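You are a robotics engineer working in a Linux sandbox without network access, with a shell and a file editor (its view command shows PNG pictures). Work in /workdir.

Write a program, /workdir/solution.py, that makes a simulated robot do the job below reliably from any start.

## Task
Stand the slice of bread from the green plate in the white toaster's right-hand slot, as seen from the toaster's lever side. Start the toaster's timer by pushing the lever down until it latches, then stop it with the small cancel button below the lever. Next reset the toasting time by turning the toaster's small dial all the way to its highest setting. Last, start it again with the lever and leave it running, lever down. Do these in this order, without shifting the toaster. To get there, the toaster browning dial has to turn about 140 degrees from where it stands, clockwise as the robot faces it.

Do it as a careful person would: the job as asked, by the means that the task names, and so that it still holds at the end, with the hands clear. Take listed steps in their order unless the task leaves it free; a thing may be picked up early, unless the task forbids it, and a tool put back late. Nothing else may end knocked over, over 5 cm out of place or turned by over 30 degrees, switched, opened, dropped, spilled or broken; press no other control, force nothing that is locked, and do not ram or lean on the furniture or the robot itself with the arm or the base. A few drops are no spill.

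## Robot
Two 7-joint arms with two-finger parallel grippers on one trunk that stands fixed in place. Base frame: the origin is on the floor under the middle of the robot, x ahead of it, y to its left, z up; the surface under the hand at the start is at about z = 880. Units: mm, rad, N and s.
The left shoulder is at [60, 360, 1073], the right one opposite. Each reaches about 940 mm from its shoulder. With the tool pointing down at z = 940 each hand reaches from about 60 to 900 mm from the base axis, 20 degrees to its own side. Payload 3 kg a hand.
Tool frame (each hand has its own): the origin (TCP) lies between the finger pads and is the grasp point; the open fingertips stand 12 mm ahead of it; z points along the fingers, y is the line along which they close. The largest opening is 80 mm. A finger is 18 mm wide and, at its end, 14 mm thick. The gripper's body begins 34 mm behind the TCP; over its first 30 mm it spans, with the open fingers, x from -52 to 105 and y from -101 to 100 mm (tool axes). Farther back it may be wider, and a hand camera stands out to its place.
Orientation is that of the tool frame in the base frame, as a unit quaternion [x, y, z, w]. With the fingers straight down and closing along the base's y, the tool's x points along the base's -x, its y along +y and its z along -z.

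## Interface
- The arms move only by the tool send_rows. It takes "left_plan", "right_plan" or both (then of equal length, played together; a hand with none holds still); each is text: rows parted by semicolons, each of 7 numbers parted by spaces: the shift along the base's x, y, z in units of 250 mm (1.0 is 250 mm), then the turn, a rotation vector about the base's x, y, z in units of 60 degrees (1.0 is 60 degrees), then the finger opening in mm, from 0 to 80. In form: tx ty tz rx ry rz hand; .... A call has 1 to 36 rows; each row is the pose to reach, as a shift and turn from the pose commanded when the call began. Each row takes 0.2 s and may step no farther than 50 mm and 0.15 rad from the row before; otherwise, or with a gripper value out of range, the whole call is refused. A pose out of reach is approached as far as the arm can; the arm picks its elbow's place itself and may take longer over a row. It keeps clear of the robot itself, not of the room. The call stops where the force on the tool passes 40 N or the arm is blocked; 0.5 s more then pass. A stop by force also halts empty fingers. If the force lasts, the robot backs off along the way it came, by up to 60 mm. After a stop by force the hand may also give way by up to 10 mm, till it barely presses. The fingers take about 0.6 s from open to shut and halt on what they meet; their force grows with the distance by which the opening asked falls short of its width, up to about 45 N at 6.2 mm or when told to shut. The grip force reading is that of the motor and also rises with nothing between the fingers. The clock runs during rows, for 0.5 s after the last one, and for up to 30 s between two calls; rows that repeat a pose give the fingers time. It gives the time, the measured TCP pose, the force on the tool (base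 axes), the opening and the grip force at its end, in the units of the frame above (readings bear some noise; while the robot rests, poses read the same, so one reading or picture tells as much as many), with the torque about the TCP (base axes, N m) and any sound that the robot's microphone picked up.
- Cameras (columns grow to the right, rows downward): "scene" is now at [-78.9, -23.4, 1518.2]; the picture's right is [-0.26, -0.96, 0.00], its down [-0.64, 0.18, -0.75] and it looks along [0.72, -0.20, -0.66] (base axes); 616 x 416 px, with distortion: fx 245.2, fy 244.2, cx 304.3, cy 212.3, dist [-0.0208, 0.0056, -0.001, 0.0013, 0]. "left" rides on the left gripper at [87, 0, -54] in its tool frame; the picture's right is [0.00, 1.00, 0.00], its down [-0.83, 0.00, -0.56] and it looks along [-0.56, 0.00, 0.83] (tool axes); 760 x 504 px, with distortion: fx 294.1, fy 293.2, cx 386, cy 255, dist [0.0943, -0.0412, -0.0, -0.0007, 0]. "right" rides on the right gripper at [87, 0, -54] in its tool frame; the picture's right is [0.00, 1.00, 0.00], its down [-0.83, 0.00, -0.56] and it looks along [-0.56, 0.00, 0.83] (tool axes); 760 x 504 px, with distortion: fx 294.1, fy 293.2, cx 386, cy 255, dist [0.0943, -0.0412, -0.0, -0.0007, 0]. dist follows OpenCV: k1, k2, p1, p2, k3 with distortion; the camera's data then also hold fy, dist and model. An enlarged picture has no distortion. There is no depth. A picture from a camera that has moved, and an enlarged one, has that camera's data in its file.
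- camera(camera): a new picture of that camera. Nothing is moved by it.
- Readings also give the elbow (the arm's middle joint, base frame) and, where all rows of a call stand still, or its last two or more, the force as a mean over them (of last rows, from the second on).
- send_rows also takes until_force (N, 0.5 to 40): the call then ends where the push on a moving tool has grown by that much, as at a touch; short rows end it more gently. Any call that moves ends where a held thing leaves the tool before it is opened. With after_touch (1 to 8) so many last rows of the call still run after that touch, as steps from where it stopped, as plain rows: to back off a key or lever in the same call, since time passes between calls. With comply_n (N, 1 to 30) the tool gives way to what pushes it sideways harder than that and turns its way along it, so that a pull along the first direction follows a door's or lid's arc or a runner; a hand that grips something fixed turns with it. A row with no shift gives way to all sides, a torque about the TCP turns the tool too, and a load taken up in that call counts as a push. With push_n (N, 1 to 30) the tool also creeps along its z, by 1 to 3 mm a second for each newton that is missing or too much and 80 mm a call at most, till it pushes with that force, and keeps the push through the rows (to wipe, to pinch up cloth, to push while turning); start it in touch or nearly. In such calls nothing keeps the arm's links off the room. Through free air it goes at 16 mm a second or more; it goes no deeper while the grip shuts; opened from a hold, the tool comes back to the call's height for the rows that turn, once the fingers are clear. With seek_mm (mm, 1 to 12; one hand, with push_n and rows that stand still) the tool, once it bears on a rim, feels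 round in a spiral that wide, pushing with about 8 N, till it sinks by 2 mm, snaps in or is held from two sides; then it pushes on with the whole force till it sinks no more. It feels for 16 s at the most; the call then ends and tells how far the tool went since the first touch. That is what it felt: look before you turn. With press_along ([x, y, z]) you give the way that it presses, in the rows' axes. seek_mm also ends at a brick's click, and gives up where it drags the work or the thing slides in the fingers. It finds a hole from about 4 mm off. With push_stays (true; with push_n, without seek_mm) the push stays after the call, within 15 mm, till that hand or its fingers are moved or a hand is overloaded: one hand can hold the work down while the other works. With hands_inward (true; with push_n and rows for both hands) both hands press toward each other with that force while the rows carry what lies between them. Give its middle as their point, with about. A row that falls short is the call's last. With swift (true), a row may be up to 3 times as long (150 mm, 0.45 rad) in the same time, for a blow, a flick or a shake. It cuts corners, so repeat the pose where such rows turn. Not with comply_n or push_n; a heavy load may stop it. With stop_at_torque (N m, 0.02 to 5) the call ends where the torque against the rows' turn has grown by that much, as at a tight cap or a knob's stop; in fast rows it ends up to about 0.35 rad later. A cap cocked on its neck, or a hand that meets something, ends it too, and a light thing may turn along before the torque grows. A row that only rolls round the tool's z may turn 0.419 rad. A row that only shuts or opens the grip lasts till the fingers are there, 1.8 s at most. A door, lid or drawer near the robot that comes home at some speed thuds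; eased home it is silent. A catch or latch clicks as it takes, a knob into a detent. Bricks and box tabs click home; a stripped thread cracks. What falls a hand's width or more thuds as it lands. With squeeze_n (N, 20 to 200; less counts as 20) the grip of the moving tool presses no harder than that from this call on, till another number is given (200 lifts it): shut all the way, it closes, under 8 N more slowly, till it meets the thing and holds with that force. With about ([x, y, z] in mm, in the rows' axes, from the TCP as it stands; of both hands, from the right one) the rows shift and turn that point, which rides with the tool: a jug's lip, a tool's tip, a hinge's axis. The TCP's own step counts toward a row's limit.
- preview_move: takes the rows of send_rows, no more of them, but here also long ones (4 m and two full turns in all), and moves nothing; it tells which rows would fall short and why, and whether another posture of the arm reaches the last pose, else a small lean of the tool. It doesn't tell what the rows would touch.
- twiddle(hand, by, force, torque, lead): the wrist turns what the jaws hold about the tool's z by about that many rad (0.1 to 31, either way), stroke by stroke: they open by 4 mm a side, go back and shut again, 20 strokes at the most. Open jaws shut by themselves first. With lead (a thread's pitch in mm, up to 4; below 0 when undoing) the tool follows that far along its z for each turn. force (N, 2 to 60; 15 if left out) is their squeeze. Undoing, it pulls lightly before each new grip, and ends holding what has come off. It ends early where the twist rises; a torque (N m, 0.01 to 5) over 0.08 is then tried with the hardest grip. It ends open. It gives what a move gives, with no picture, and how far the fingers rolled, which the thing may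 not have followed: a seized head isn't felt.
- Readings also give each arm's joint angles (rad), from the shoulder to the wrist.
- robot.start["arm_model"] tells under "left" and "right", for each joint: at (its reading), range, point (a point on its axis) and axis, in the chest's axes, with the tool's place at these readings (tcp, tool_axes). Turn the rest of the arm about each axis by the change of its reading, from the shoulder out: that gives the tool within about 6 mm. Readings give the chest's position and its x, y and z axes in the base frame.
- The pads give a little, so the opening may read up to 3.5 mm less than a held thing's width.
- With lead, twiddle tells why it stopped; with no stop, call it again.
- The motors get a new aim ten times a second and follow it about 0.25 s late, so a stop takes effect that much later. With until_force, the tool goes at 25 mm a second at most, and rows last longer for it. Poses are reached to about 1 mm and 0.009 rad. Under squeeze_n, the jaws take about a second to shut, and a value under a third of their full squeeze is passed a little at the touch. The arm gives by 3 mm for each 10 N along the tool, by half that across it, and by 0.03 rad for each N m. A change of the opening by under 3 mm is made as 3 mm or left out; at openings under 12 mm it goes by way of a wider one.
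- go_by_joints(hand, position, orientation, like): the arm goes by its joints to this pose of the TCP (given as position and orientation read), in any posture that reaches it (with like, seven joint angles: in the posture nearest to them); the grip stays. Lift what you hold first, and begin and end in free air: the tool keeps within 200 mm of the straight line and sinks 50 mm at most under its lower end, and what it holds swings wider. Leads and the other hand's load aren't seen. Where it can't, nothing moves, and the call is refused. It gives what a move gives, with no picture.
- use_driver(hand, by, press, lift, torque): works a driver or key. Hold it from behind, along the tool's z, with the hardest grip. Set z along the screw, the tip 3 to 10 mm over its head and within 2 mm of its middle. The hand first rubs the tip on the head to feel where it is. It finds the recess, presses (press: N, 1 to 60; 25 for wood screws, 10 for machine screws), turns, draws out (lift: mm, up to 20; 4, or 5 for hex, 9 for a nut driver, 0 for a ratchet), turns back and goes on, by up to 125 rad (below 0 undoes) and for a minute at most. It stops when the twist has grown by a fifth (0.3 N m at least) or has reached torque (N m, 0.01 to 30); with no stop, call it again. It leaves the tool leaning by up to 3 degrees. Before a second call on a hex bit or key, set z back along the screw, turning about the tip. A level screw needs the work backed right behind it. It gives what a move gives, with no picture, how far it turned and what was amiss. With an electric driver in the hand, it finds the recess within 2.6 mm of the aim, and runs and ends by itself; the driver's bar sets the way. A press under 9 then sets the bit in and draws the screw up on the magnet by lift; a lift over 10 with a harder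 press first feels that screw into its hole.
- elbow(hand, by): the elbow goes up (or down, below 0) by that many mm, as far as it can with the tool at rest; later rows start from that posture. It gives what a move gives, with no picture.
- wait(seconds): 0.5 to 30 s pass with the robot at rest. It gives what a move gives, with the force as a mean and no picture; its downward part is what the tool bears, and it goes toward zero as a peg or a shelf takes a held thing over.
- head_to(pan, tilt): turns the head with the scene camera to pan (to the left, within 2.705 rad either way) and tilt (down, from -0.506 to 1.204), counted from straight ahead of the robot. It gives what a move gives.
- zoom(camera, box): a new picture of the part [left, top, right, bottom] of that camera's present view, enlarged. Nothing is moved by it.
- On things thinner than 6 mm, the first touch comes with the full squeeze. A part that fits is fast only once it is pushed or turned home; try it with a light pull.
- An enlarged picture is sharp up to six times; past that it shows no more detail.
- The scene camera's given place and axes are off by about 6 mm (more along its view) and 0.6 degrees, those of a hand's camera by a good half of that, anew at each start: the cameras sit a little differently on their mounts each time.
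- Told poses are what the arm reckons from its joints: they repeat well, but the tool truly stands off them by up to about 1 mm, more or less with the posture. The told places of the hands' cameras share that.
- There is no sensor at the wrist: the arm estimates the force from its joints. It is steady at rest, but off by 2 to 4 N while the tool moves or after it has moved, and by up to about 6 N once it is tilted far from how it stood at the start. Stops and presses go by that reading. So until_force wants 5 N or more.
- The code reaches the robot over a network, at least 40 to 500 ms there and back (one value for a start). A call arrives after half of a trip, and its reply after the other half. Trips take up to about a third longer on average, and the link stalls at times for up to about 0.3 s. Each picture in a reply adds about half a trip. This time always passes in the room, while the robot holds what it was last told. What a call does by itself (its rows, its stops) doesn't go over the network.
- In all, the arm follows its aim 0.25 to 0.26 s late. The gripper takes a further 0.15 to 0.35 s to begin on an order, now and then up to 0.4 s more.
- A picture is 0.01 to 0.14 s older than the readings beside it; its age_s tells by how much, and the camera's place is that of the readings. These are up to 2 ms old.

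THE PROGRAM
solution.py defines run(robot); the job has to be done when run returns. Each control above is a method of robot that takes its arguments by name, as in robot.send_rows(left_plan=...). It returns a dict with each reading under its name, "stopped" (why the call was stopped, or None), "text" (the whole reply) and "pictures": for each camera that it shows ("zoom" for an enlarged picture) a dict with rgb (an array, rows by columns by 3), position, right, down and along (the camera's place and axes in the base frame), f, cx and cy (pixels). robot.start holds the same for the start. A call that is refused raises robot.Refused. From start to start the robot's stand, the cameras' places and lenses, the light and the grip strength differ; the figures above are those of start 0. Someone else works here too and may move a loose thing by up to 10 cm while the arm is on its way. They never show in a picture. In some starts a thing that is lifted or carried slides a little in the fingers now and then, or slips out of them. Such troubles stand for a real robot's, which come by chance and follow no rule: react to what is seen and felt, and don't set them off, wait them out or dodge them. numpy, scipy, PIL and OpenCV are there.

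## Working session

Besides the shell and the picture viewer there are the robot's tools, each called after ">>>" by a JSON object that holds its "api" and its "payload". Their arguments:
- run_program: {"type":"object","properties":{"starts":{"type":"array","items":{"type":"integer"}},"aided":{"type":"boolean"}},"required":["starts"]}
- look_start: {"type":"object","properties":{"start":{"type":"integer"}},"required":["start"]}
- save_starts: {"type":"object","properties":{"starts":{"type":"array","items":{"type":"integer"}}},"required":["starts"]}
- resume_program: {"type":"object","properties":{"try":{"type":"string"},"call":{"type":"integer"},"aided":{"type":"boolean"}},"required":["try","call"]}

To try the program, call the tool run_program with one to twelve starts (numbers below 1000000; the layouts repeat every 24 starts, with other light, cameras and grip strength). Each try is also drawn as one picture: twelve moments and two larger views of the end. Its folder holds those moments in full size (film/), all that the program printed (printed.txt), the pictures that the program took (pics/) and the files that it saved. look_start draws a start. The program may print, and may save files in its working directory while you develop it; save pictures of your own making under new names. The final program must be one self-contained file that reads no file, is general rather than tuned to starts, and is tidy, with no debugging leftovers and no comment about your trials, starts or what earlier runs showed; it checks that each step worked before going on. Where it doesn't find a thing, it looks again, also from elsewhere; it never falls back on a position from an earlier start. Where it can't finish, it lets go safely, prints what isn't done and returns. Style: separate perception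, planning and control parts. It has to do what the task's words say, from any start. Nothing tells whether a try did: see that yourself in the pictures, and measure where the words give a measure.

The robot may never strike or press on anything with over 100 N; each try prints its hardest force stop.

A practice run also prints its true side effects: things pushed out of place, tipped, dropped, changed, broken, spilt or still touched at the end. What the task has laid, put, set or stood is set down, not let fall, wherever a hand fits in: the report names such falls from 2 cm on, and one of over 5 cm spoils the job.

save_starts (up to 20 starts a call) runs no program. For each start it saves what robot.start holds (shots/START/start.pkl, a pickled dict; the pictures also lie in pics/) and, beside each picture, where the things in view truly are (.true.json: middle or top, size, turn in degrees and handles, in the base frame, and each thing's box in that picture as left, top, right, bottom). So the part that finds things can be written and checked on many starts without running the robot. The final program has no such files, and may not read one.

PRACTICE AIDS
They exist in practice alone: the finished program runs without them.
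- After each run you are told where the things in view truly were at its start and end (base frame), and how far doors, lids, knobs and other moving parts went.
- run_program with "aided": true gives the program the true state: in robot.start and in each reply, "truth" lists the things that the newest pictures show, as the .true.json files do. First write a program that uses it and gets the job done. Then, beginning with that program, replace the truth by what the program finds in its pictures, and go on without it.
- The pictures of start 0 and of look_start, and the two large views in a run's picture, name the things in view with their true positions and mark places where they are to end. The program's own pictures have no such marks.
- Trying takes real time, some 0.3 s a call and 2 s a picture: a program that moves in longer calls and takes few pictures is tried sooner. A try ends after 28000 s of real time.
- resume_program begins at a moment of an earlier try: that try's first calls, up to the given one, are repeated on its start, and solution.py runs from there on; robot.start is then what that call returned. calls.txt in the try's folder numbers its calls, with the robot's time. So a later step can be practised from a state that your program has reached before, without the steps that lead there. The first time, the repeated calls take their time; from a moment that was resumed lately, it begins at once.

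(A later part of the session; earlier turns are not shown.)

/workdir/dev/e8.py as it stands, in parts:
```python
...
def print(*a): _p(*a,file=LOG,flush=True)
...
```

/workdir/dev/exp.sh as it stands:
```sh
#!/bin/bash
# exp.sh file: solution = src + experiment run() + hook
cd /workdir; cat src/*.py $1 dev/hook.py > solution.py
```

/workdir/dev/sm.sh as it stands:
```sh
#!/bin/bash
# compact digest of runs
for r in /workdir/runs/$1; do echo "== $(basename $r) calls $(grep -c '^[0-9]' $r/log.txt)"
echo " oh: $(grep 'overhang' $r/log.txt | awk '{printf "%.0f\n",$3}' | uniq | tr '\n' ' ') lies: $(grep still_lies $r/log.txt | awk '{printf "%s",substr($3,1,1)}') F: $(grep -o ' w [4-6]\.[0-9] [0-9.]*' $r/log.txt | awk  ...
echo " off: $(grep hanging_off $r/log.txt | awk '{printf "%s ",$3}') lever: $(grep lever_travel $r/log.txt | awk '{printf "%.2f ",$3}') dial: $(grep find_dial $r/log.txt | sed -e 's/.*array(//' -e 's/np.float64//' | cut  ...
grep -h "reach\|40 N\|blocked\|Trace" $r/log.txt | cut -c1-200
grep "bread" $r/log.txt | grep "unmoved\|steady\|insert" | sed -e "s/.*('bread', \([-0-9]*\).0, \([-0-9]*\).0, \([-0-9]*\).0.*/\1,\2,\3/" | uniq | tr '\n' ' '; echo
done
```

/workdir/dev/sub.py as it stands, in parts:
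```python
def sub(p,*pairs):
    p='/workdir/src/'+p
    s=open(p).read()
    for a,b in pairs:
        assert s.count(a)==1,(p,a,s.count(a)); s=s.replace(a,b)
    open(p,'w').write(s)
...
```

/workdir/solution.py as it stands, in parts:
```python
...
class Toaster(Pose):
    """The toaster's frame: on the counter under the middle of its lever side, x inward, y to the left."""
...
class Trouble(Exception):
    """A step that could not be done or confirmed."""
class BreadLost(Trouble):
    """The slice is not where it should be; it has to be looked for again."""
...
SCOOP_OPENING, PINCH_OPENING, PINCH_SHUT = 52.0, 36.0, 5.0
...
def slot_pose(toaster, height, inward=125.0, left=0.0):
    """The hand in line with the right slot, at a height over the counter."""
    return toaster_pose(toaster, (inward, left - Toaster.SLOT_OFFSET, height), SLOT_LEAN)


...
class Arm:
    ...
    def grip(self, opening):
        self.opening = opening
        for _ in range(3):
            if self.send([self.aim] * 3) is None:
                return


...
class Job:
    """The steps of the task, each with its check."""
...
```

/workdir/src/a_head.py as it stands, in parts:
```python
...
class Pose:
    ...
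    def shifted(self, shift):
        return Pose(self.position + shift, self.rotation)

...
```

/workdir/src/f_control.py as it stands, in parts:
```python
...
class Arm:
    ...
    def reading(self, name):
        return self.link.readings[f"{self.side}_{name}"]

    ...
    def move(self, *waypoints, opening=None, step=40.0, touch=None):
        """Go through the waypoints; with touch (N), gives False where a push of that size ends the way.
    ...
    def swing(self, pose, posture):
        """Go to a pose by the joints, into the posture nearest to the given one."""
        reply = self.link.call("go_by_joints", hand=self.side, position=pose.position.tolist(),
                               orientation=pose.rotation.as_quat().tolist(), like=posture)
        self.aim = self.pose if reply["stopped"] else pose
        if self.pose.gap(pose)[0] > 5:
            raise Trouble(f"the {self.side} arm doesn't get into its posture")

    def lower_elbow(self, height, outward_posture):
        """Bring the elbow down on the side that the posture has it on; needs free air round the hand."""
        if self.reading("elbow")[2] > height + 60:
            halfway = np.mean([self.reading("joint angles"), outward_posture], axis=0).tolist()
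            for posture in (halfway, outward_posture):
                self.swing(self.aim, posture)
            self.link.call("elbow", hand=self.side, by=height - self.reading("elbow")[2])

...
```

```bash
cd /workdir && dev/sm.sh '025*'; grep -h "find_controls go_b\|find_controls elbo" runs/025*/log.txt | cut -c1-260
```

```text
== 025_start120 calls 105
 oh: -54 30  lies: TTT F: 4.0 3.5 2.9 2.7 2.2 2.3 2.6 2.4  pads: 
 off: -0.5 -1.5 -2.5  lever: 1.01 0.04 1.01  dial: [707.1,  30.3, 918. ]), (100.330 [707.1,  30.4, 918.1]), (250.222  heard: pop, click click click  slots: [715.7  60.8] 0.2;[717.2  60.6] 0.2;[716.7  62.1] -0.5;

== 025_start121 calls 105
 oh: -54 29  lies: TTT F: 4.4 2.4 2.4 2.6 2.0 2.1 2.4 1.9  pads: 
 off: -0.5 1.0 0.0  lever: 1.01 0.05 1.01  dial: [656.9,  80. , 917.8]), (100.197 [656.9,  80.1, 918. ]), (249.990  heard: click, click click click  slots: [665.5 109.6] 0.0;[666.5 109.6] -0.4;[665.2 110.8] -0.7;

== 025_start122 calls 105
 oh: -53 27  lies: TTT F: 4.3 4.0 2.2 2.5 2.4 2.7 2.5 2.3  pads: 
 off: -0.5 -0.5 -1.5  lever: 1.03 0.05 1.03  dial: [656.8,  30.3, 917. ]), (99.9786 [656.8,  29.7, 916.9]), (249.809  heard: pop, click click click  slots: [664.9  59.2] 0.0;[665.8  58.8] 0.1;[665.4  60.2] -0.6;

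== 025_start124 calls 105
 oh: -53 28  lies: TTT F: 4.2 3.3 2.4 3.0 1.9 2.6 2.7 2.2  pads: 
 off: -0.5 -1.0 -4.0  lever: 1.03 0.05 1.03  dial: [656.6,  80.5, 917. ]), (100.478 [656.6,  80.6, 917.3]), (250.096  heard: click, click click click  slots: [667.2 110.9] -0.0;[667.2 110.8] -0.1;[666.9 111.9] -0.7;

45 find_controls go_b left 1 t 93.0 [666.4, 60.9, 1225.2] F [-0.9, 1.3, -0.2] w 80.0 0.0  [ 214.  319. 1358.] [-0.061, 0.284, 0.663, 1.429, -0.333, 1.274, 0.627]
46 find_controls go_b left 1 t 95.0 [666.2, 60.6, 1224.7] F [-1.3, -0.2, 0.7] w 80.0 0.2  [ 246.  359. 1341.] [-0.422, 0.469, 1.204, 1.414, -0.62, 1.358, 0.775]
47 find_controls elbo left 1 t 97.0 [666.4, 60.0, 1225.0] F [-0.6, 1.5, 1.1] w 80.0 0.0  [ 348.  399. 1221.] [-0.398, 1.189, 1.976, 1.354, -1.497, 1.892, 1.018]
45 find_controls go_b left 1 t 94.4 [615.4, 109.8, 1224.5] F [-0.2, 0.5, 0.4] w 79.9 0.2  [ 134.  324. 1389.] [0.536, 0.002, -0.082, 1.742, -0.122, 1.166, 0.485]
46 find_controls go_b left 1 t 98.4 [615.4, 109.8, 1225.1] F [-1.4, -0.9, 1.3] w 79.9 0.2  [ 205.  424. 1358.] [-0.955, 0.48, 1.702, 1.702, -0.661, 1.332, 0.817]
47 find_controls elbo left 1 t 100.5 [615.5, 109.2, 1224.9] F [-0.9, 0.8, 1.2] w 79.9 0.1  [ 332.  468. 1217.] [-0.627, 1.227, 2.079, 1.637, -1.41, 1.913, 1.096]
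45 find_controls go_b left 1 t 82.4 [615.1, 59.3, 1225.4] F [-1.2, 0.6, -4.4] w 80.0 0.1  [ 163.  323. 1381.] [-0.23, 0.113, 0.81, 1.637, -0.232, 1.213, 0.627]
46 find_controls go_b left 1 t 84.3 [615.1, 59.4, 1225.5] F [-1.8, 1.1, -4.2] w 80.0 0.1  [ 197.  368. 1369.] [-0.693, 0.318, 1.415, 1.627, -0.503, 1.279, 0.785]
47 find_controls elbo left 1 t 86.2 [614.9, 59.0, 1225.2] F [-1.2, 1.5, -2.4] w 80.0 0.1  [ 342.  429. 1224.] [-0.497, 1.194, 2.032, 1.548, -1.428, 1.904, 1.133]
45 find_controls go_b left 1 t 88.0 [616.8, 110.6, 1225.4] F [0.2, 0.3, 0.1] w 79.8 0.0  [ 136.  323. 1389.] [0.529, 0.005, -0.077, 1.735, -0.122, 1.171, 0.483]
46 find_controls go_b left 1 t 91.8 [617.1, 110.6, 1224.7] F [1.2, -1.3, 0.6] w 79.8 0.0  [ 172.  384. 1379.] [-1.012, 0.269, 1.621, 1.723, -0.442, 1.232, 0.684]
47 find_controls elbo left 1 t 94.0 [617.4, 110.7, 1225.0] F [0.2, -0.1, 1.9] w 79.8 0.1  [ 332.  469. 1218.] [-0.63, 1.225, 2.077, 1.632, -1.407, 1.909, 1.091]
```

View /workdir/runs/025_start121/film.png

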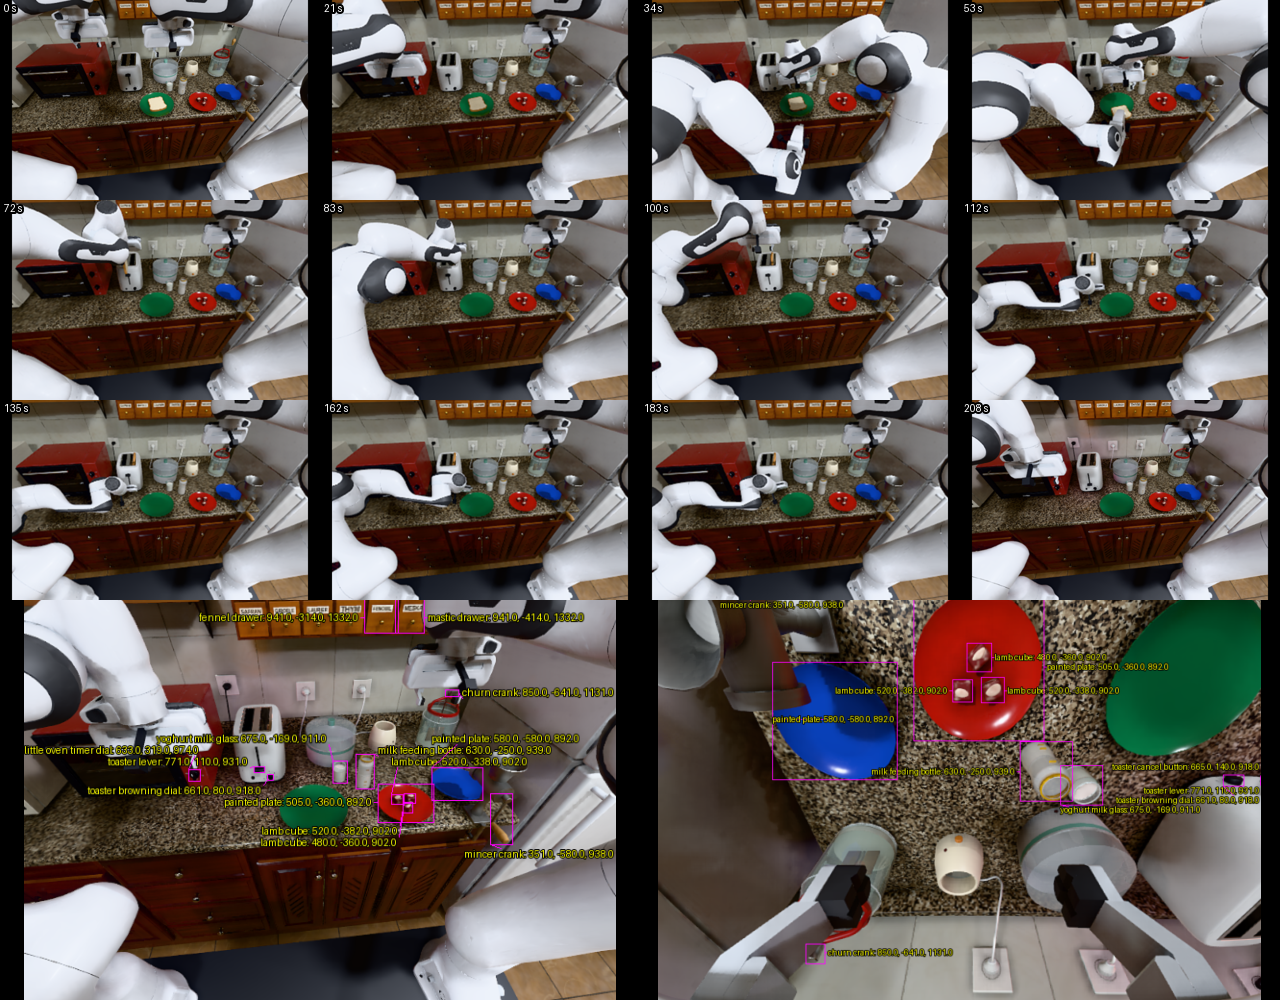

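```bash
cd /workdir/dev && python - <<'E'
from sub import *
sub('f_control.py',('''        """Bring the elbow down on the side that the posture has it on; needs free air round the hand."""
        if self.reading("elbow")[2] > height + 60:
            halfway = np.mean([self.reading("joint angles"), outward_posture], axis=0).tolist()
            for posture in (halfway, outward_posture):
                self.swing(self.aim, posture)
''','''        """Bring the elbow down on the side that the posture has it on; the hand sinks meanwhile, so it rises first."""
        if self.reading("elbow")[2] > height + 60:
            pose = self.aim
            self.move(pose.shifted(60 * Z))
            self.swing(pose, outward_posture)
'''))
E
cat e9.py; echo; cat e10.py; echo; cat e12.py
```

```text
# experiment: lose the slice once, at a place that depends on the layout; stop after loading
_ins=Job.insert; _cnt=[0]
def _insert(self,hang):
    _cnt[0]+=1
    if _cnt[0]==1:
        x,y=self.toaster.position[:2]
        clear = Toaster.HEIGHT + hang + 18
        if y>85:
            self.left.move(slot_pose(self.toaster, clear, -30, Toaster.SLOT_OFFSET), step=25)
        elif x>690:
            self.left.move(slot_pose(self.toaster, clear, -30, Toaster.SLOT_OFFSET), step=25)
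            raise BreadLost('put back')
        self.left.grip(20); self.left.grip(PINCH_SHUT)
    return _ins(self,hang)
Job.insert=_insert
def _stop(self): raise SystemError('end of experiment')
Job.start_toaster=_stop


# experiment: shove the plate or the slice just before the first push
_push=Job.push; _cnt=[0]
def _shove(self,start,way,z):
    R=fingers_down(); a=Pose(lifted(start,z),R)
    self.right.move(a.shifted(90*Z),opening=0); self.right.move(a); self.right.move(a.shifted(way),step=6); self.right.move(a.shifted(way*.9),a.shifted(way*.9+110*Z))
def _push2(self,d):
    _cnt[0]+=1
    if _cnt[0]==1:
        x,y=self.toaster.position[:2]
        if y>85:
            self.left.move(self.left.aim.shifted(vec(-20,0,0)))
            _shove(self,self.plate-128*X,75*X,905)
        elif x>690: _shove(self,self.plate-135*Y,95*Y,905)
        else: _shove(self,self.bread.centre+vec(10,78,0),vec(0,-70,0),911)
    return _push(self,d)
Job.push=_push2


# experiment: shove the plate or the slice just before the first push
_push=Job.push; _cnt=[0]
def _shove(self,start,way,z):
    R=fingers_down(); a=Pose(lifted(start,z),R)
    self.right.move(a.shifted(90*Z),opening=0); self.right.move(a); self.right.move(a.shifted(way),step=6); self.right.move(a.shifted(way*.9),a.shifted(way*.9+110*Z))
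def _push2(self,d):
    _cnt[0]+=1
    if _cnt[0]==1:
        x,y=self.toaster.position[:2]
        if y>85:
            self.left.move(self.left.aim.shifted(vec(-20,0,0)))
            _shove(self,self.plate-128*X,75*X,905)
        elif x>690: pass
        else: pass
    return _push(self,d)
Job.push=_push2
def _stop(self): print('end of experiment'); raise Trouble('x')
Job.start_toaster=_stop
```

```bash
cd /workdir && cat > dev/e13.py <<'E'


# experiment: lose the slice once, at a place that depends on the layout; stop after loading
_ins=Job.insert; _cnt=[0]
def _insert(self,hang):
    _cnt[0]+=1
    if _cnt[0]==1:
        x,y=self.toaster.position[:2]
        clear = Toaster.HEIGHT + hang + 18
        if y>85:
            self.left.move(slot_pose(self.toaster, clear, -30, Toaster.SLOT_OFFSET), step=25)
        elif x>690:
            self.left.move(slot_pose(self.toaster, clear, -30, Toaster.SLOT_OFFSET), step=25)
            raise BreadLost('put back')
        self.left.grip(20); self.left.grip(PINCH_SHUT)
    return _ins(self,hang)
Job.insert=_insert
def _stop(self): print('end of experiment'); raise Trouble('x')
Job.start_toaster=_stop
E
dev/exp.sh dev/e13.py; wc -l solution.py
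```

```text
1264 solution.py
```

>>> {"api": "run_program", "payload": {"starts": [0,1,2,4,5], "aided": true}}

```text
start 0: the program ran to its end; ended at 140 s after 70 calls; force stops 0; side effects: none; picture: runs/026_start0/film.png
truly, at the start (base frame, mm): slice of bread middle [566.0, -109.0, 898.0]; toaster lever middle [821.0, 60.0, 1006.0], slid to -0.0 (shut 0.0, open 76.0); toaster cancel button middle [715.0, 90.0, 918.0], slid to -0.0 (shut 0.0, open 2.0); toaster browning dial middle [712.0, 30.0, 918.0], turned to 100.0 degrees (shut 0.0, open 250.0); little oven temperature dial middle [683.0, 269.0, 1072.0], turned to -0.0 degrees (shut 0.0, open 270.0); little oven timer dial middle [683.0, 269.0, 974.0], turned to 0.0 degrees (shut 0.0, open 270.0); milk feeding bottle middle [680.0, -300.0, 939.0], turned -90.0 degrees; painted plate middle [565.0, -110.0, 892.0], turned 90.0 degrees; yoghurt milk glass middle [725.0, -219.0, 911.0], turned 90.0 degrees; lamb cube middle [570.0, -388.0, 902.0], turned 110.0 degrees; little oven door middle [697.0, 489.0, 1023.0], turned to -0.0 degrees (shut 0.0, open 88.0); yoghurt maker cover middle [890.0, -210.0, 994.0], turned -90.0 degrees; lamb cube middle [530.0, -410.0, 902.0], turned 130.0 degrees; yoghurt maker button middle [791.0, -210.0, 896.0], slid to -0.0 (shut 0.0, open 3.0); painted plate middle [555.0, -410.0, 892.0], turned 90.0 degrees; lamb cube middle [570.0, -432.0, 902.0], turned 90.0 degrees
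truly, at the end (base frame, mm): slice of bread middle [842.0, 31.0, 1055.0]; toaster lever middle [821.0, 60.0, 1006.0], slid to -0.0 (shut 0.0, open 76.0); toaster cancel button middle [715.0, 90.0, 918.0], slid to -0.0 (shut 0.0, open 2.0); toaster browning dial middle [712.0, 30.0, 918.0], turned to 100.0 degrees (shut 0.0, open 250.0); saffron drawer middle [991.0, 36.0, 1332.0], slid to -0.0 (shut 0.0, open 105.0); little oven temperature dial middle [683.0, 269.0, 1072.0], turned to -0.0 degrees (shut 0.0, open 270.0); clove drawer middle [991.0, -64.0, 1332.0], slid to -0.0 (shut 0.0, open 105.0); toaster middle [852.0, 60.0, 975.0], turned -90.0 degrees; lamb cube middle [530.0, -410.0, 902.0], turned 130.0 degrees; lamb cube middle [570.0, -388.0, 902.0], turned 110.0 degrees; lamb cube middle [570.0, -432.0, 902.0], turned 90.0 degrees; mace drawer middle [991.0, 36.0, 1432.0], slid to 0.0 (shut 0.0, open 105.0); milk feeding bottle middle [680.0, -300.0, 939.0], turned -90.0 degrees; painted plate middle [555.0, -410.0, 892.0], turned 90.0 degrees; rosebud drawer middle [991.0, -64.0, 1432.0], slid to 0.0 (shut 0.0, open 105.0); bay drawer middle [991.0, -164.0, 1332.0], slid to -0.0 (shut 0.0, open 105.0)
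truly, parts that move: toaster lever slides from 0 (shut) to 76 (open) mm: -0 at the start, -0 to -0 on the way, -0 at the end; toaster cancel button slides from 0 (shut) to 2 (open) mm: -0 at the start, -0 to -0 on the way, -0 at the end; toaster browning dial turns from 0 (shut) to 250 (open) degrees: 100 at the start, 100 to 100 on the way, 100 at the end; little oven temperature dial turns from 0 (shut) to 270 (open) degrees: -0 at the start, -0 to -0 on the way, -0 at the end; little oven timer dial turns from 0 (shut) to 270 (open) degrees: 0 at the start, 0 to 0 on the way, 0 at the end; little oven door turns from 0 (shut) to 88 (open) degrees: -0 at the start, -0 to -0 on the way, -0 at the end; yoghurt maker button slides from 0 (shut) to 3 (open) mm: -0 at the start, -0 to -0 on the way, -0 at the end; mincer crank turns from 0 (shut) to 360 (open) degrees: -0 at the start, -0 to -0 on the way, -0 at the end
end of experiment
Stopped: x. Not done: start the toaster; stop it with the cancel button; turn the dial to its highest setting; start it again; take the hand away.

start 1: the program ran to its end; ended at 619 s after 309 calls; force stops 0; side effects: none; picture: runs/026_start1/film.png
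truly, at the start (base frame, mm): slice of bread middle [516.0, -59.0, 898.0]; toaster lever middle [771.0, 110.0, 1006.0], slid to -0.0 (shut 0.0, open 76.0); toaster cancel button middle [665.0, 140.0, 918.0], slid to -0.0 (shut 0.0, open 2.0); toaster browning dial middle [661.0, 80.0, 918.0], turned to 100.0 degrees (shut 0.0, open 250.0); little oven temperature dial middle [632.0, 319.0, 1072.0], turned to -0.0 degrees (shut 0.0, open 270.0); little oven timer dial middle [632.0, 319.0, 974.0], turned to 0.0 degrees (shut 0.0, open 270.0); thyme drawer middle [941.0, -214.0, 1332.0], slid to -0.0 (shut 0.0, open 105.0); bay drawer middle [941.0, -114.0, 1332.0], slid to -0.0 (shut 0.0, open 105.0); nigella drawer middle [941.0, -214.0, 1432.0], slid to 0.0 (shut 0.0, open 105.0); fenugreek drawer middle [941.0, -114.0, 1432.0], slid to 0.0 (shut 0.0, open 105.0); milk feeding bottle middle [630.0, -250.0, 939.0], turned -90.0 degrees; clove drawer middle [941.0, -14.0, 1332.0], slid to -0.0 (shut 0.0, open 105.0); yoghurt maker cover middle [840.0, -160.0, 994.0], turned -90.0 degrees; little oven door middle [647.0, 539.0, 1023.0], turned to -0.0 degrees (shut 0.0, open 88.0); yoghurt milk glass middle [675.0, -169.0, 911.0], turned 90.0 degrees; rosebud drawer middle [941.0, -14.0, 1432.0], slid to 0.0 (shut 0.0, open 105.0)
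truly, at the end (base frame, mm): slice of bread middle [438.0, 82.0, 888.0]; toaster lever middle [771.0, 110.0, 1006.0], slid to -0.0 (shut 0.0, open 76.0); toaster cancel button middle [665.0, 140.0, 918.0], slid to -0.0 (shut 0.0, open 2.0); toaster browning dial middle [661.0, 80.0, 918.0], turned to 100.0 degrees (shut 0.0, open 250.0); painted plate middle [515.0, -60.0, 892.0], turned 90.0 degrees; little oven temperature dial middle [632.0, 319.0, 1072.0], turned to -0.0 degrees (shut 0.0, open 270.0); little oven timer dial middle [632.0, 319.0, 974.0], turned to 0.0 degrees (shut 0.0, open 270.0); yoghurt milk glass middle [675.0, -169.0, 911.0], turned 90.0 degrees; toaster middle [802.0, 110.0, 975.0], turned -90.0 degrees; milk feeding bottle middle [630.0, -250.0, 939.0], turned -90.0 degrees; yoghurt maker button middle [741.0, -160.0, 896.0], slid to -0.0 (shut 0.0, open 3.0); lamb cube middle [480.0, -360.0, 902.0], turned 130.0 degrees; lamb cube middle [520.0, -338.0, 902.0], turned 110.0 degrees; painted plate middle [505.0, -360.0, 892.0], turned 90.0 degrees; yoghurt maker cover middle [840.0, -160.0, 994.0], turned -90.0 degrees; lamb cube middle [520.0, -382.0, 902.0], turned 90.0 degrees
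truly, parts that move: toaster lever slides from 0 (shut) to 76 (open) mm: -0 at the start, -0 to -0 on the way, -0 at the end; toaster cancel button slides from 0 (shut) to 2 (open) mm: -0 at the start, -0 to -0 on the way, -0 at the end; toaster browning dial turns from 0 (shut) to 250 (open) degrees: 100 at the start, 100 to 100 on the way, 100 at the end; little oven temperature dial turns from 0 (shut) to 270 (open) degrees: -0 at the start, -0 to -0 on the way, -0 at the end; little oven timer dial turns from 0 (shut) to 270 (open) degrees: 0 at the start, 0 to 0 on the way, 0 at the end; thyme drawer slides from 0 (shut) to 105 (open) mm: -0 at the start, -0 to -0 on the way, -0 at the end; bay drawer slides from 0 (shut) to 105 (open) mm: -0 at the start, -0 to -0 on the way, -0 at the end; nigella drawer slides from 0 (shut) to 105 (open) mm: 0 at the start, 0 to 0 on the way, 0 at the end
Stopped: the slice doesn't slide to the edge. Not done: stand the slice in the right slot; start the toaster; stop it with the cancel button; turn the dial to its highest setting; start it again; take the hand away.

start 2: the program ran to its end; ended at 239 s after 121 calls; force stops 0; side effects: none; picture: runs/026_start2/film.png
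truly, at the start (base frame, mm): slice of bread middle [516.0, -110.0, 898.0]; toaster lever middle [771.0, 60.0, 1006.0], slid to -0.0 (shut 0.0, open 76.0); toaster cancel button middle [665.0, 90.0, 918.0], slid to -0.0 (shut 0.0, open 2.0); toaster browning dial middle [662.0, 30.0, 918.0], turned to 100.0 degrees (shut 0.0, open 250.0); little oven temperature dial middle [633.0, 269.0, 1072.0], turned to -0.0 degrees (shut 0.0, open 270.0); little oven timer dial middle [633.0, 269.0, 974.0], turned to 0.0 degrees (shut 0.0, open 270.0); little oven door middle [647.0, 489.0, 1023.0], turned to -0.0 degrees (shut 0.0, open 88.0); painted plate middle [515.0, -110.0, 892.0], turned 90.0 degrees; milk feeding bottle middle [630.0, -300.0, 939.0], turned -90.0 degrees
truly, at the end (base frame, mm): slice of bread middle [789.0, 31.0, 1055.0]; toaster lever middle [771.0, 60.0, 1006.0], slid to -0.0 (shut 0.0, open 76.0); toaster cancel button middle [665.0, 90.0, 918.0], slid to -0.0 (shut 0.0, open 2.0); toaster browning dial middle [662.0, 30.0, 918.0], turned to 100.0 degrees (shut 0.0, open 250.0); little oven temperature dial middle [633.0, 269.0, 1072.0], turned to -0.0 degrees (shut 0.0, open 270.0); clove drawer middle [941.0, -64.0, 1332.0], slid to -0.0 (shut 0.0, open 105.0); toaster middle [802.0, 60.0, 975.0], turned -90.0 degrees; milk feeding bottle middle [630.0, -300.0, 939.0], turned -90.0 degrees; lamb cube middle [520.0, -388.0, 902.0], turned 110.0 degrees; lamb cube middle [520.0, -432.0, 902.0], turned 90.0 degrees; lamb cube middle [480.0, -410.0, 902.0], turned 130.0 degrees; mace drawer middle [941.0, 36.0, 1432.0], slid to 0.0 (shut 0.0, open 105.0); painted plate middle [505.0, -410.0, 892.0], turned 90.0 degrees; rosebud drawer middle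 [941.0, -64.0, 1432.0], slid to 0.0 (shut 0.0, open 105.0); bay drawer middle [941.0, -164.0, 1332.0], slid to -0.0 (shut 0.0, open 105.0); little oven timer dial middle [633.0, 269.0, 974.0], turned to 0.0 degrees (shut 0.0, open 270.0)
truly, parts that move: toaster lever slides from 0 (shut) to 76 (open) mm: -0 at the start, -0 to 3.7 on the way, -0 at the end; toaster cancel button slides from 0 (shut) to 2 (open) mm: -0 at the start, -0 to -0 on the way, -0 at the end; toaster browning dial turns from 0 (shut) to 250 (open) degrees: 100 at the start, 100 to 100 on the way, 100 at the end; little oven temperature dial turns from 0 (shut) to 270 (open) degrees: -0 at the start, -0 to -0 on the way, -0 at the end; little oven timer dial turns from 0 (shut) to 270 (open) degrees: 0 at the start, 0 to 0 on the way, 0 at the end; little oven door turns from 0 (shut) to 88 (open) degrees: -0 at the start, -0 to -0 on the way, -0 at the end; fennel drawer slides from 0 (shut) to 105 (open) mm: -0 at the start, -0 to -0 on the way, -0 at the end; mastic drawer slides from 0 (shut) to 105 (open) mm: -0 at the start, -0 to -0 on the way, -0 at the end
end of experiment
Stopped: x. Not done: start the toaster; stop it with the cancel button; turn the dial to its highest setting; start it again; take the hand away.

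start 4: the program ran to its end; ended at 124 s after 66 calls; force stops 0; side effects: none; picture: runs/026_start4/film.png
truly, at the start (base frame, mm): slice of bread middle [516.0, -60.0, 898.0]; toaster lever middle [771.0, 110.0, 1006.0], slid to -0.0 (shut 0.0, open 76.0); toaster cancel button middle [665.0, 140.0, 918.0], slid to -0.0 (shut 0.0, open 2.0); toaster browning dial middle [662.0, 80.0, 918.0], turned to 100.0 degrees (shut 0.0, open 250.0); little oven temperature dial middle [633.0, 319.0, 1072.0], turned to -0.0 degrees (shut 0.0, open 270.0); little oven timer dial middle [633.0, 319.0, 974.0], turned to 0.0 degrees (shut 0.0, open 270.0); little oven door middle [647.0, 539.0, 1023.0], turned to -0.0 degrees (shut 0.0, open 88.0); toaster middle [802.0, 110.0, 975.0], turned -90.0 degrees; thyme drawer middle [941.0, -214.0, 1332.0], slid to -0.0 (shut 0.0, open 105.0); milk feeding bottle middle [630.0, -250.0, 939.0], turned -90.0 degrees; saffron drawer middle [941.0, 86.0, 1332.0], slid to -0.0 (shut 0.0, open 105.0); bay drawer middle [941.0, -114.0, 1332.0], slid to -0.0 (shut 0.0, open 105.0); lamb cube middle [520.0, -338.0, 902.0], turned 110.0 degrees; yoghurt milk glass middle [675.0, -169.0, 911.0], turned 90.0 degrees; yoghurt maker cover middle [840.0, -160.0, 994.0], turned -90.0 degrees; lamb cube middle [480.0, -360.0, 902.0], turned 130.0 degrees
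truly, at the end (base frame, mm): slice of bread middle [421.0, 148.0, 885.0]; toaster lever middle [771.0, 110.0, 1006.0], slid to -0.0 (shut 0.0, open 76.0); toaster cancel button middle [665.0, 140.0, 918.0], slid to -0.0 (shut 0.0, open 2.0); toaster browning dial middle [662.0, 80.0, 918.0], turned to 100.0 degrees (shut 0.0, open 250.0); lamb cube middle [520.0, -382.0, 902.0], turned 90.0 degrees; lamb cube middle [520.0, -338.0, 902.0], turned 110.0 degrees; lamb cube middle [480.0, -360.0, 902.0], turned 130.0 degrees; milk feeding bottle middle [630.0, -250.0, 939.0], turned -90.0 degrees; painted plate middle [505.0, -360.0, 892.0], turned 90.0 degrees; painted plate middle [515.0, -60.0, 892.0], turned 90.0 degrees; painted plate middle [580.0, -580.0, 892.0], turned 90.0 degrees; mincer crank middle [351.0, -580.0, 938.0], turned to -0.0 degrees (shut 0.0, open 360.0); little oven timer dial middle [633.0, 319.0, 974.0], turned to 0.0 degrees (shut 0.0, open 270.0); yoghurt milk glass middle [675.0, -169.0, 911.0], turned 90.0 degrees; little oven temperature dial middle [633.0, 319.0, 1072.0], turned to -0.0 degrees (shut 0.0, open 270.0); mastic drawer middle [941.0, -414.0, 1332.0], slid to -0.0 (shut 0.0, open 105.0)
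truly, parts that move: toaster lever slides from 0 (shut) to 76 (open) mm: -0 at the start, -0 to -0 on the way, -0 at the end; toaster cancel button slides from 0 (shut) to 2 (open) mm: -0 at the start, -0 to -0 on the way, -0 at the end; toaster browning dial turns from 0 (shut) to 250 (open) degrees: 100 at the start, 100 to 100 on the way, 100 at the end; little oven temperature dial turns from 0 (shut) to 270 (open) degrees: -0 at the start, -0 to -0 on the way, -0 at the end; little oven timer dial turns from 0 (shut) to 270 (open) degrees: 0 at the start, 0 to 0 on the way, 0 at the end; little oven door turns from 0 (shut) to 88 (open) degrees: -0 at the start, -0 to -0 on the way, -0 at the end; thyme drawer slides from 0 (shut) to 105 (open) mm: -0 at the start, -0 to -0 on the way, -0 at the end; saffron drawer slides from 0 (shut) to 105 (open) mm: -0 at the start, -0 to -0 on the way, -0 at the end
Stopped: the left arm stopped: out of reach. Not done: stand the slice in the right slot; start the toaster; stop it with the cancel button; turn the dial to its highest setting; start it again; take the hand away.

start 5: the program ran to its end; ended at 156 s after 86 calls; force stops 0; side effects: none; picture: runs/026_start5/film.png
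truly, at the start (base frame, mm): slice of bread middle [516.0, -109.0, 898.0]; toaster lever middle [771.0, 60.0, 1006.0], slid to -0.0 (shut 0.0, open 76.0); toaster cancel button middle [665.0, 90.0, 918.0], slid to -0.0 (shut 0.0, open 2.0); toaster browning dial middle [662.0, 30.0, 918.0], turned to 100.0 degrees (shut 0.0, open 250.0); little oven temperature dial middle [633.0, 269.0, 1072.0], turned to -0.0 degrees (shut 0.0, open 270.0); little oven timer dial middle [633.0, 269.0, 974.0], turned to 0.0 degrees (shut 0.0, open 270.0); milk feeding bottle middle [630.0, -300.0, 939.0], turned -90.0 degrees; little oven door middle [647.0, 489.0, 1023.0], turned to -0.0 degrees (shut 0.0, open 88.0); yoghurt milk glass middle [675.0, -219.0, 911.0], turned 90.0 degrees; lamb cube middle [520.0, -388.0, 902.0], turned 110.0 degrees; painted plate middle [515.0, -110.0, 892.0], turned 90.0 degrees; lamb cube middle [480.0, -410.0, 902.0], turned 130.0 degrees; lamb cube middle [520.0, -432.0, 902.0], turned 90.0 degrees; yoghurt maker cover middle [840.0, -210.0, 994.0], turned -90.0 degrees; painted plate middle [505.0, -410.0, 892.0], turned 90.0 degrees; yoghurt maker button middle [741.0, -210.0, 896.0], slid to -0.0 (shut 0.0, open 3.0)
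truly, at the end (base frame, mm): slice of bread middle [793.0, 32.0, 1055.0]; toaster lever middle [771.0, 60.0, 1006.0], slid to -0.0 (shut 0.0, open 76.0); toaster cancel button middle [665.0, 90.0, 918.0], slid to -0.0 (shut 0.0, open 2.0); toaster browning dial middle [662.0, 30.0, 918.0], turned to 100.0 degrees (shut 0.0, open 250.0); little oven temperature dial middle [633.0, 269.0, 1072.0], turned to -0.0 degrees (shut 0.0, open 270.0); clove drawer middle [941.0, -64.0, 1332.0], slid to -0.0 (shut 0.0, open 105.0); toaster middle [802.0, 60.0, 975.0], turned -90.0 degrees; milk feeding bottle middle [630.0, -300.0, 939.0], turned -90.0 degrees; lamb cube middle [520.0, -388.0, 902.0], turned 110.0 degrees; lamb cube middle [520.0, -432.0, 902.0], turned 90.0 degrees; lamb cube middle [480.0, -410.0, 902.0], turned 130.0 degrees; mace drawer middle [941.0, 36.0, 1432.0], slid to 0.0 (shut 0.0, open 105.0); painted plate middle [505.0, -410.0, 892.0], turned 90.0 degrees; rosebud drawer middle [941.0, -64.0, 1432.0], slid to 0.0 (shut 0.0, open 105.0); bay drawer middle [941.0, -164.0, 1332.0], slid to -0.0 (shut 0.0, open 105.0); little oven timer dial middle [633.0, 269.0, 974.0], turned to 0.0 degrees (shut 0.0, open 270.0)
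truly, parts that move: toaster lever slides from 0 (shut) to 76 (open) mm: -0 at the start, -0 to 0.8 on the way, -0 at the end; toaster cancel button slides from 0 (shut) to 2 (open) mm: -0 at the start, -0 to -0 on the way, -0 at the end; toaster browning dial turns from 0 (shut) to 250 (open) degrees: 100 at the start, 100 to 100 on the way, 100 at the end; little oven temperature dial turns from 0 (shut) to 270 (open) degrees: -0 at the start, -0 to -0 on the way, -0 at the end; little oven timer dial turns from 0 (shut) to 270 (open) degrees: 0 at the start, 0 to 0 on the way, 0 at the end; little oven door turns from 0 (shut) to 88 (open) degrees: -0 at the start, -0 to -0 on the way, -0 at the end; yoghurt maker button slides from 0 (shut) to 3 (open) mm: -0 at the start, -0 to -0 on the way, -0 at the end; saffron drawer slides from 0 (shut) to 105 (open) mm: -0 at the start, -0 to -0 on the way, -0 at the end
end of experiment
Stopped: x. Not done: start the toaster; stop it with the cancel button; turn the dial to its highest setting; start it again; take the hand away.
```

```bash
cd /workdir && sed -n '/^3[4-9] /,$p' runs/026_start1/log.txt | grep -v "find_plate" | cut -c1-170 | head -60; echo ......; sed -n '/^4[0-9] /,$p' runs/026_start4/log.txt | grep -v find_plate | cut -c1-230 | head -70
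```

```text
34 insert send left 1 t 77.8 [634.2, 109.6, 1194.2] F [0.0, 0.0, 1.1] w 5.4 0.1  [ 114.  335. 1394.] [0.51, -0.072, -0.059, 2.023, -0.396, 0.684, 0.695]
35 follow_toaster camera left [('bread', 515.0, 63.0, 901.0, ''), ('aster', 802.0, 110.0, 975.0, '')]
   > locate_slots toaster [663.6 110.2] -0.5
36 holds_slice camera left [('bread', 515.0, 63.0, 901.0, ''), ('aster', 802.0, 110.0, 975.0, '')]
   > hides_pads False
37 holds_slice camera left [('bread', 515.0, 63.0, 901.0, ''), ('aster', 802.0, 110.0, 975.0, '')]
   > hides_pads False
38 let_go send left 3 t 82.6 [634.2, 109.6, 1194.2] F [0.0, 0.0, 0.6] w 36.3 0.0 
39 let_go send left 3 t 84.2 [600.4, 109.6, 1243.8] F [1.4, 1.3, 1.1] w 36.3 0.1 
40 rest send right 1 t 85.3 [539.8, -380.3, 1229.9] F [0.2, 0.8, 0.4] w 79.5 0.0 
41 rest send left 10 t 88.2 [389.8, 250.0, 1190.4] F [2.4, -1.7, 2.0] w 80.1 0.1 
42 find_slice send right 13 t 91.7 [490.8, -60.0, 1114.1] F [0.5, -0.8, 0.7] w 79.5 0.1 
43 find_slice camera right [('bread', 515.0, 63.0, 901.0, ''), ('aster', 802.0, 110.0, 975.0, '')]
   > find_counter_edge (array([402.5, -60.1, 880. ]), array([1., 0., 0.]))
   > find_bread bread [513.9  62.6 898. ] yaw 18.1 113x110
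44 slide_to_ledge send right 13 t 96.8 [539.8, -380.3, 1229.8] F [0.2, 1.6, -0.6] w 79.5 0.0 
45 slide_to_ledge go_b left 1 t 100.6 [332.6, -20.3, 1049.7] F [0.5, 3.7, 2.7] w 80.1 0.0 
46 slide_to_ledge send left 5 t 102.5 [302.4, -50.0, 925.2] F [0.3, 3.2, 3.4] w 51.9 0.0 
47 measure_slice send right 17 t 106.8 [534.0, 44.8, 1083.7] F [-0.8, 0.9, 0.3] w 79.5 0.1 
48 measure_slice camera right [('bread', 515.0, 63.0, 901.0, ''), ('aster', 802.0, 110.0, 975.0, '')]
   > find_bread bread [514.6  62.4 892. ] yaw 16.8 111x120
   > find_bread bread [515.   62.5 892. ] yaw 16.7 111x120
   > overhang -62.8060928594374
49 push send right 6 t 110.3 [588.7, 84.7, 965.2] F [-1.5, 0.3, 0.3] w 24.3 0.1 
50 slice_unmoved camera right [('bread', 515.0, 63.0, 901.0, ''), ('aster', 802.0, 110.0, 975.0, '')]
   > still_lies True
51 push send right 2 t 112.3 [589.2, 84.5, 915.2] F [0.1, 0.7, 1.0] w 24.3 0.0 
52 push send right 33 t 119.8 [487.0, 53.9, 919.5] F [0.2, 0.7, 0.0] w 24.3 0.0 
53 push send right 3 t 121.3 [494.9, 54.0, 989.2] F [-0.2, 1.3, -0.8] w 24.3 0.1 
54 measure_slice send right 5 t 123.2 [445.7, 19.6, 1083.6] F [-1.0, 2.3, -0.7] w 80.1 0.0 
55 measure_slice camera right [('bread', 449.0, 74.0, 891.0, ''), ('aster', 802.0, 110.0, 975.0, '')]
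   > find_bread bread [448.6  72.9 892. ] yaw -27.4 111x115
   > find_bread bread [442.8  72.8 903.8] yaw -27.9 102x111
   > overhang 5.1422473754971065
56 push send right 5 t 126.5 [508.2, 43.6, 990.0] F [-0.8, 1.5, 0.9] w 24.0 0.1 
57 slice_unmoved camera right [('bread', 449.0, 74.0, 891.0, ''), ('aster', 802.0, 110.0, 975.0, '')]
   > still_lies True
58 push send right 2 t 128.5 [508.8, 42.9, 940.1] F [-1.3, 0.6, 1.1] w 24.0 0.1 
59 push send right 14 t 132.2 [471.2, 53.3, 920.3] F [-0.3, -0.2, -0.5] w 24.0 0.1 
60 push send right 3 t 133.7 [480.0, 52.9, 989.8] F [-0.2, 0.6, -0.6] w 24.0 0.1 
61 measure_slice send right 5 t 135.6 [448.4, 108.3, 1084.1] F [-1.1, 0.6, -0.1] w 80.1 0.1 
62 measure_slice camera right [('bread', 438.0, 82.0, 888.0, ''), ('aster', 802.0, 110.0, 975.0, '')]
   > find_bread bread [436.6  82.3 892. ] yaw -39.4 111x115
   > find_bread bread [432.4  85.1 901.8] yaw -39.5 102x111
   > overhang 12.037438604149798
63 push send right 5 t 138.9 [492.6, 46.0, 989.9] F [-0.2, 1.5, -0.2] w 24.3 0.0 
64 slice_unmoved camera right [('bread', 438.0, 82.0, 888.0, ''), ('aster', 802.0, 110.0, 975.0, '')]
   > still_lies True
65 push send right 2 t 140.9 [493.1, 45.9, 939.5] F [-1.0, 1.0, 0.6] w 24.3 0.1 
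66 push send right 12 t 144.2 [462.2, 54.7, 919.9] F [-0.6, 0.8, 0.3] w 24.3 0.0 
67 push send right 3 t 145.7 [470.2, 54.8, 989.5] F [0.6, 1.7, -0.1] w 24.3 0.1 
68 measure_slice send right 5 t 147.6 [452.4, 129.4, 1083.9] F [-0.5, -0.8, -1.5] w 80.1 0.1 
69 measure_slice camera right [('bread', 438.0, 82.0, 888.0, ''), ('aster', 802.0, 110.0, 975.0, '')]
   > find_bread bread [436.6  82.8 892. ] yaw -40.1 112x113
   > find_bread bread [433.   85.9 901.8] yaw -39.9 102x110
   > overhang 11.05918452041601
70 push send right 5 t 150.9 [492.8, 47.5, 989.9] F [-0.6, 1.2, 0.2] w 24.0 0.0 
71 slice_unmoved camera right [('bread', 438.0, 82.0, 888.0, ''), ('aster', 802.0, 110.0, 975.0, '')]
   > still_lies True
72 push send right 2 t 152.8 [493.0, 47.1, 939.6] F [-1.7, 0.8, 0.2] w 24.0 0.2 
......
40 rest send right 1 t 70.5 [539.7, -380.4, 1229.8] F [-0.4, 0.4, 0.2] w 79.4 0.0 
41 rest send left 10 t 73.1 [390.1, 250.4, 1190.3] F [1.2, -2.0, 1.6] w 79.8 0.0 
42 find_slice send right 13 t 76.3 [493.7, -63.2, 1113.7] F [0.8, -1.0, 0.8] w 79.4 0.2 
43 find_slice camera right [('bread', 507.0, 130.0, 887.0, ''), ('aster', 802.0, 110.0, 975.0, '')]
   > find_counter_edge (array([402.3, -62.2, 880. ]), array([ 1., -0.,  0.]))
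   > find_bread bread [506.  123.9 898. ] yaw -37.1 112x108
44 slide_to_ledge send right 13 t 80.7 [540.0, -380.6, 1229.2] F [0.4, 2.7, -0.4] w 79.4 0.1 
45 slide_to_ledge go_b left 1 t 84.2 [332.3, -12.6, 1049.8] F [2.9, 0.8, 2.7] w 79.8 0.1 
46 slide_to_ledge send left 5 t 85.8 [302.8, -42.8, 925.1] F [1.2, -0.8, 2.8] w 51.8 0.0 
47 measure_slice send right 21 t 90.5 [534.2, 157.8, 1083.8] F [0.3, 0.5, -0.8] w 79.4 0.2 
48 measure_slice camera right [('bread', 507.0, 130.0, 887.0, ''), ('aster', 802.0, 110.0, 975.0, '')]
   > find_bread bread [505.7 128.9 892. ] yaw -38.3 117x109
   > find_bread bread [505.7 128.9 892. ] yaw -38.4 116x108
   > overhang -62.957827434633145
49 push send right 6 t 93.2 [572.2, 86.5, 964.6] F [-0.7, -0.4, 0.2] w 24.2 0.1 
50 slice_unmoved camera right [('bread', 507.0, 130.0, 887.0, ''), ('aster', 802.0, 110.0, 975.0, '')]
   > still_lies True
51 push send right 2 t 94.4 [572.0, 87.0, 914.9] F [-0.5, 0.5, 0.4] w 24.2 0.0 
52 push send right 29 t 100.8 [468.6, 114.6, 894.6] F [1.1, -0.9, -0.2] w 24.2 0.1 
53 push send right 3 t 102.0 [477.1, 113.8, 964.6] F [-0.6, 1.5, -1.3] w 24.2 0.0 
54 measure_slice send right 7 t 104.0 [460.1, 222.1, 1082.9] F [-0.9, 1.1, 0.2] w 79.7 0.2 
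55 measure_slice camera right [('bread', 409.0, 150.0, 881.0, ''), ('aster', 802.0, 110.0, 975.0, '')]
   > find_bread bread [408.8 149.9 892. ] yaw -32.3 112x100
   > find_bread bread [407.2 152.4 891.4] yaw -31.1 105x99
   > overhang 55.02822513927259
   > overhang 55.02822513927259
   > pinch_pose pose [378.  170.  877.6]
56 pick_up send left 9 t 107.2 [333.5, 163.3, 870.8] F [2.2, -2.4, 0.6] w 51.8 0.1  [ 144.  152. 1310.] [1.122, 0.506, 0.178, 2.793, -1.674, 1.855, 1.861]
57 slice_unmoved camera right [('bread', 409.0, 150.0, 881.0, ''), ('aster', 802.0, 110.0, 975.0, '')]
   > still_lies True
58 pick_up send left 7 t 109.3 [367.3, 168.5, 870.8] F [0.9, -2.5, 1.2] w 51.8 0.1  [ 159.  159. 1311.] [1.075, 0.501, 0.105, 2.78, -1.794, 1.833, 1.845]
59 pick_up send left 5 t 110.9 [377.6, 170.4, 877.8] F [1.3, -1.6, -0.6] w 35.8 0.1  [ 160.  166. 1316.] [1.061, 0.476, 0.084, 2.787, -1.829, 1.827, 1.831]
60 slice_unmoved camera right [('bread', 421.0, 148.0, 884.0, ''), ('aster', 802.0, 110.0, 975.0, '')]
   > still_lies False
61 let_go send left 3 t 112.2 [377.5, 170.1, 877.8] F [1.4, -1.5, -0.5] w 35.8 0.1 
62 let_go send left 3 t 113.4 [319.4, 160.9, 866.3] F [3.5, -0.7, 2.0] w 35.8 0.0 
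63 rest send right 24 t 118.8 [539.7, -381.0, 1229.9] F [-0.8, 2.7, -0.1] w 79.7 0.1 
64 rest send left 33 t 121.2 [319.9, 161.4, 1005.6] F [2.3, 0.0, 1.0] w 79.8 0.0  left hand out of reach, approached as far as the arm can: row 9 (row 9: joint 4 at its end (1 is at the should
65 let_go send left 3 t 122.4 [320.1, 161.0, 1005.3] F [2.9, -0.1, 0.9] w 79.8 0.1 
66 let_go send left 3 t 123.6 [261.6, 152.1, 994.5] F [3.4, -0.9, 0.6] w 79.8 0.1 
```

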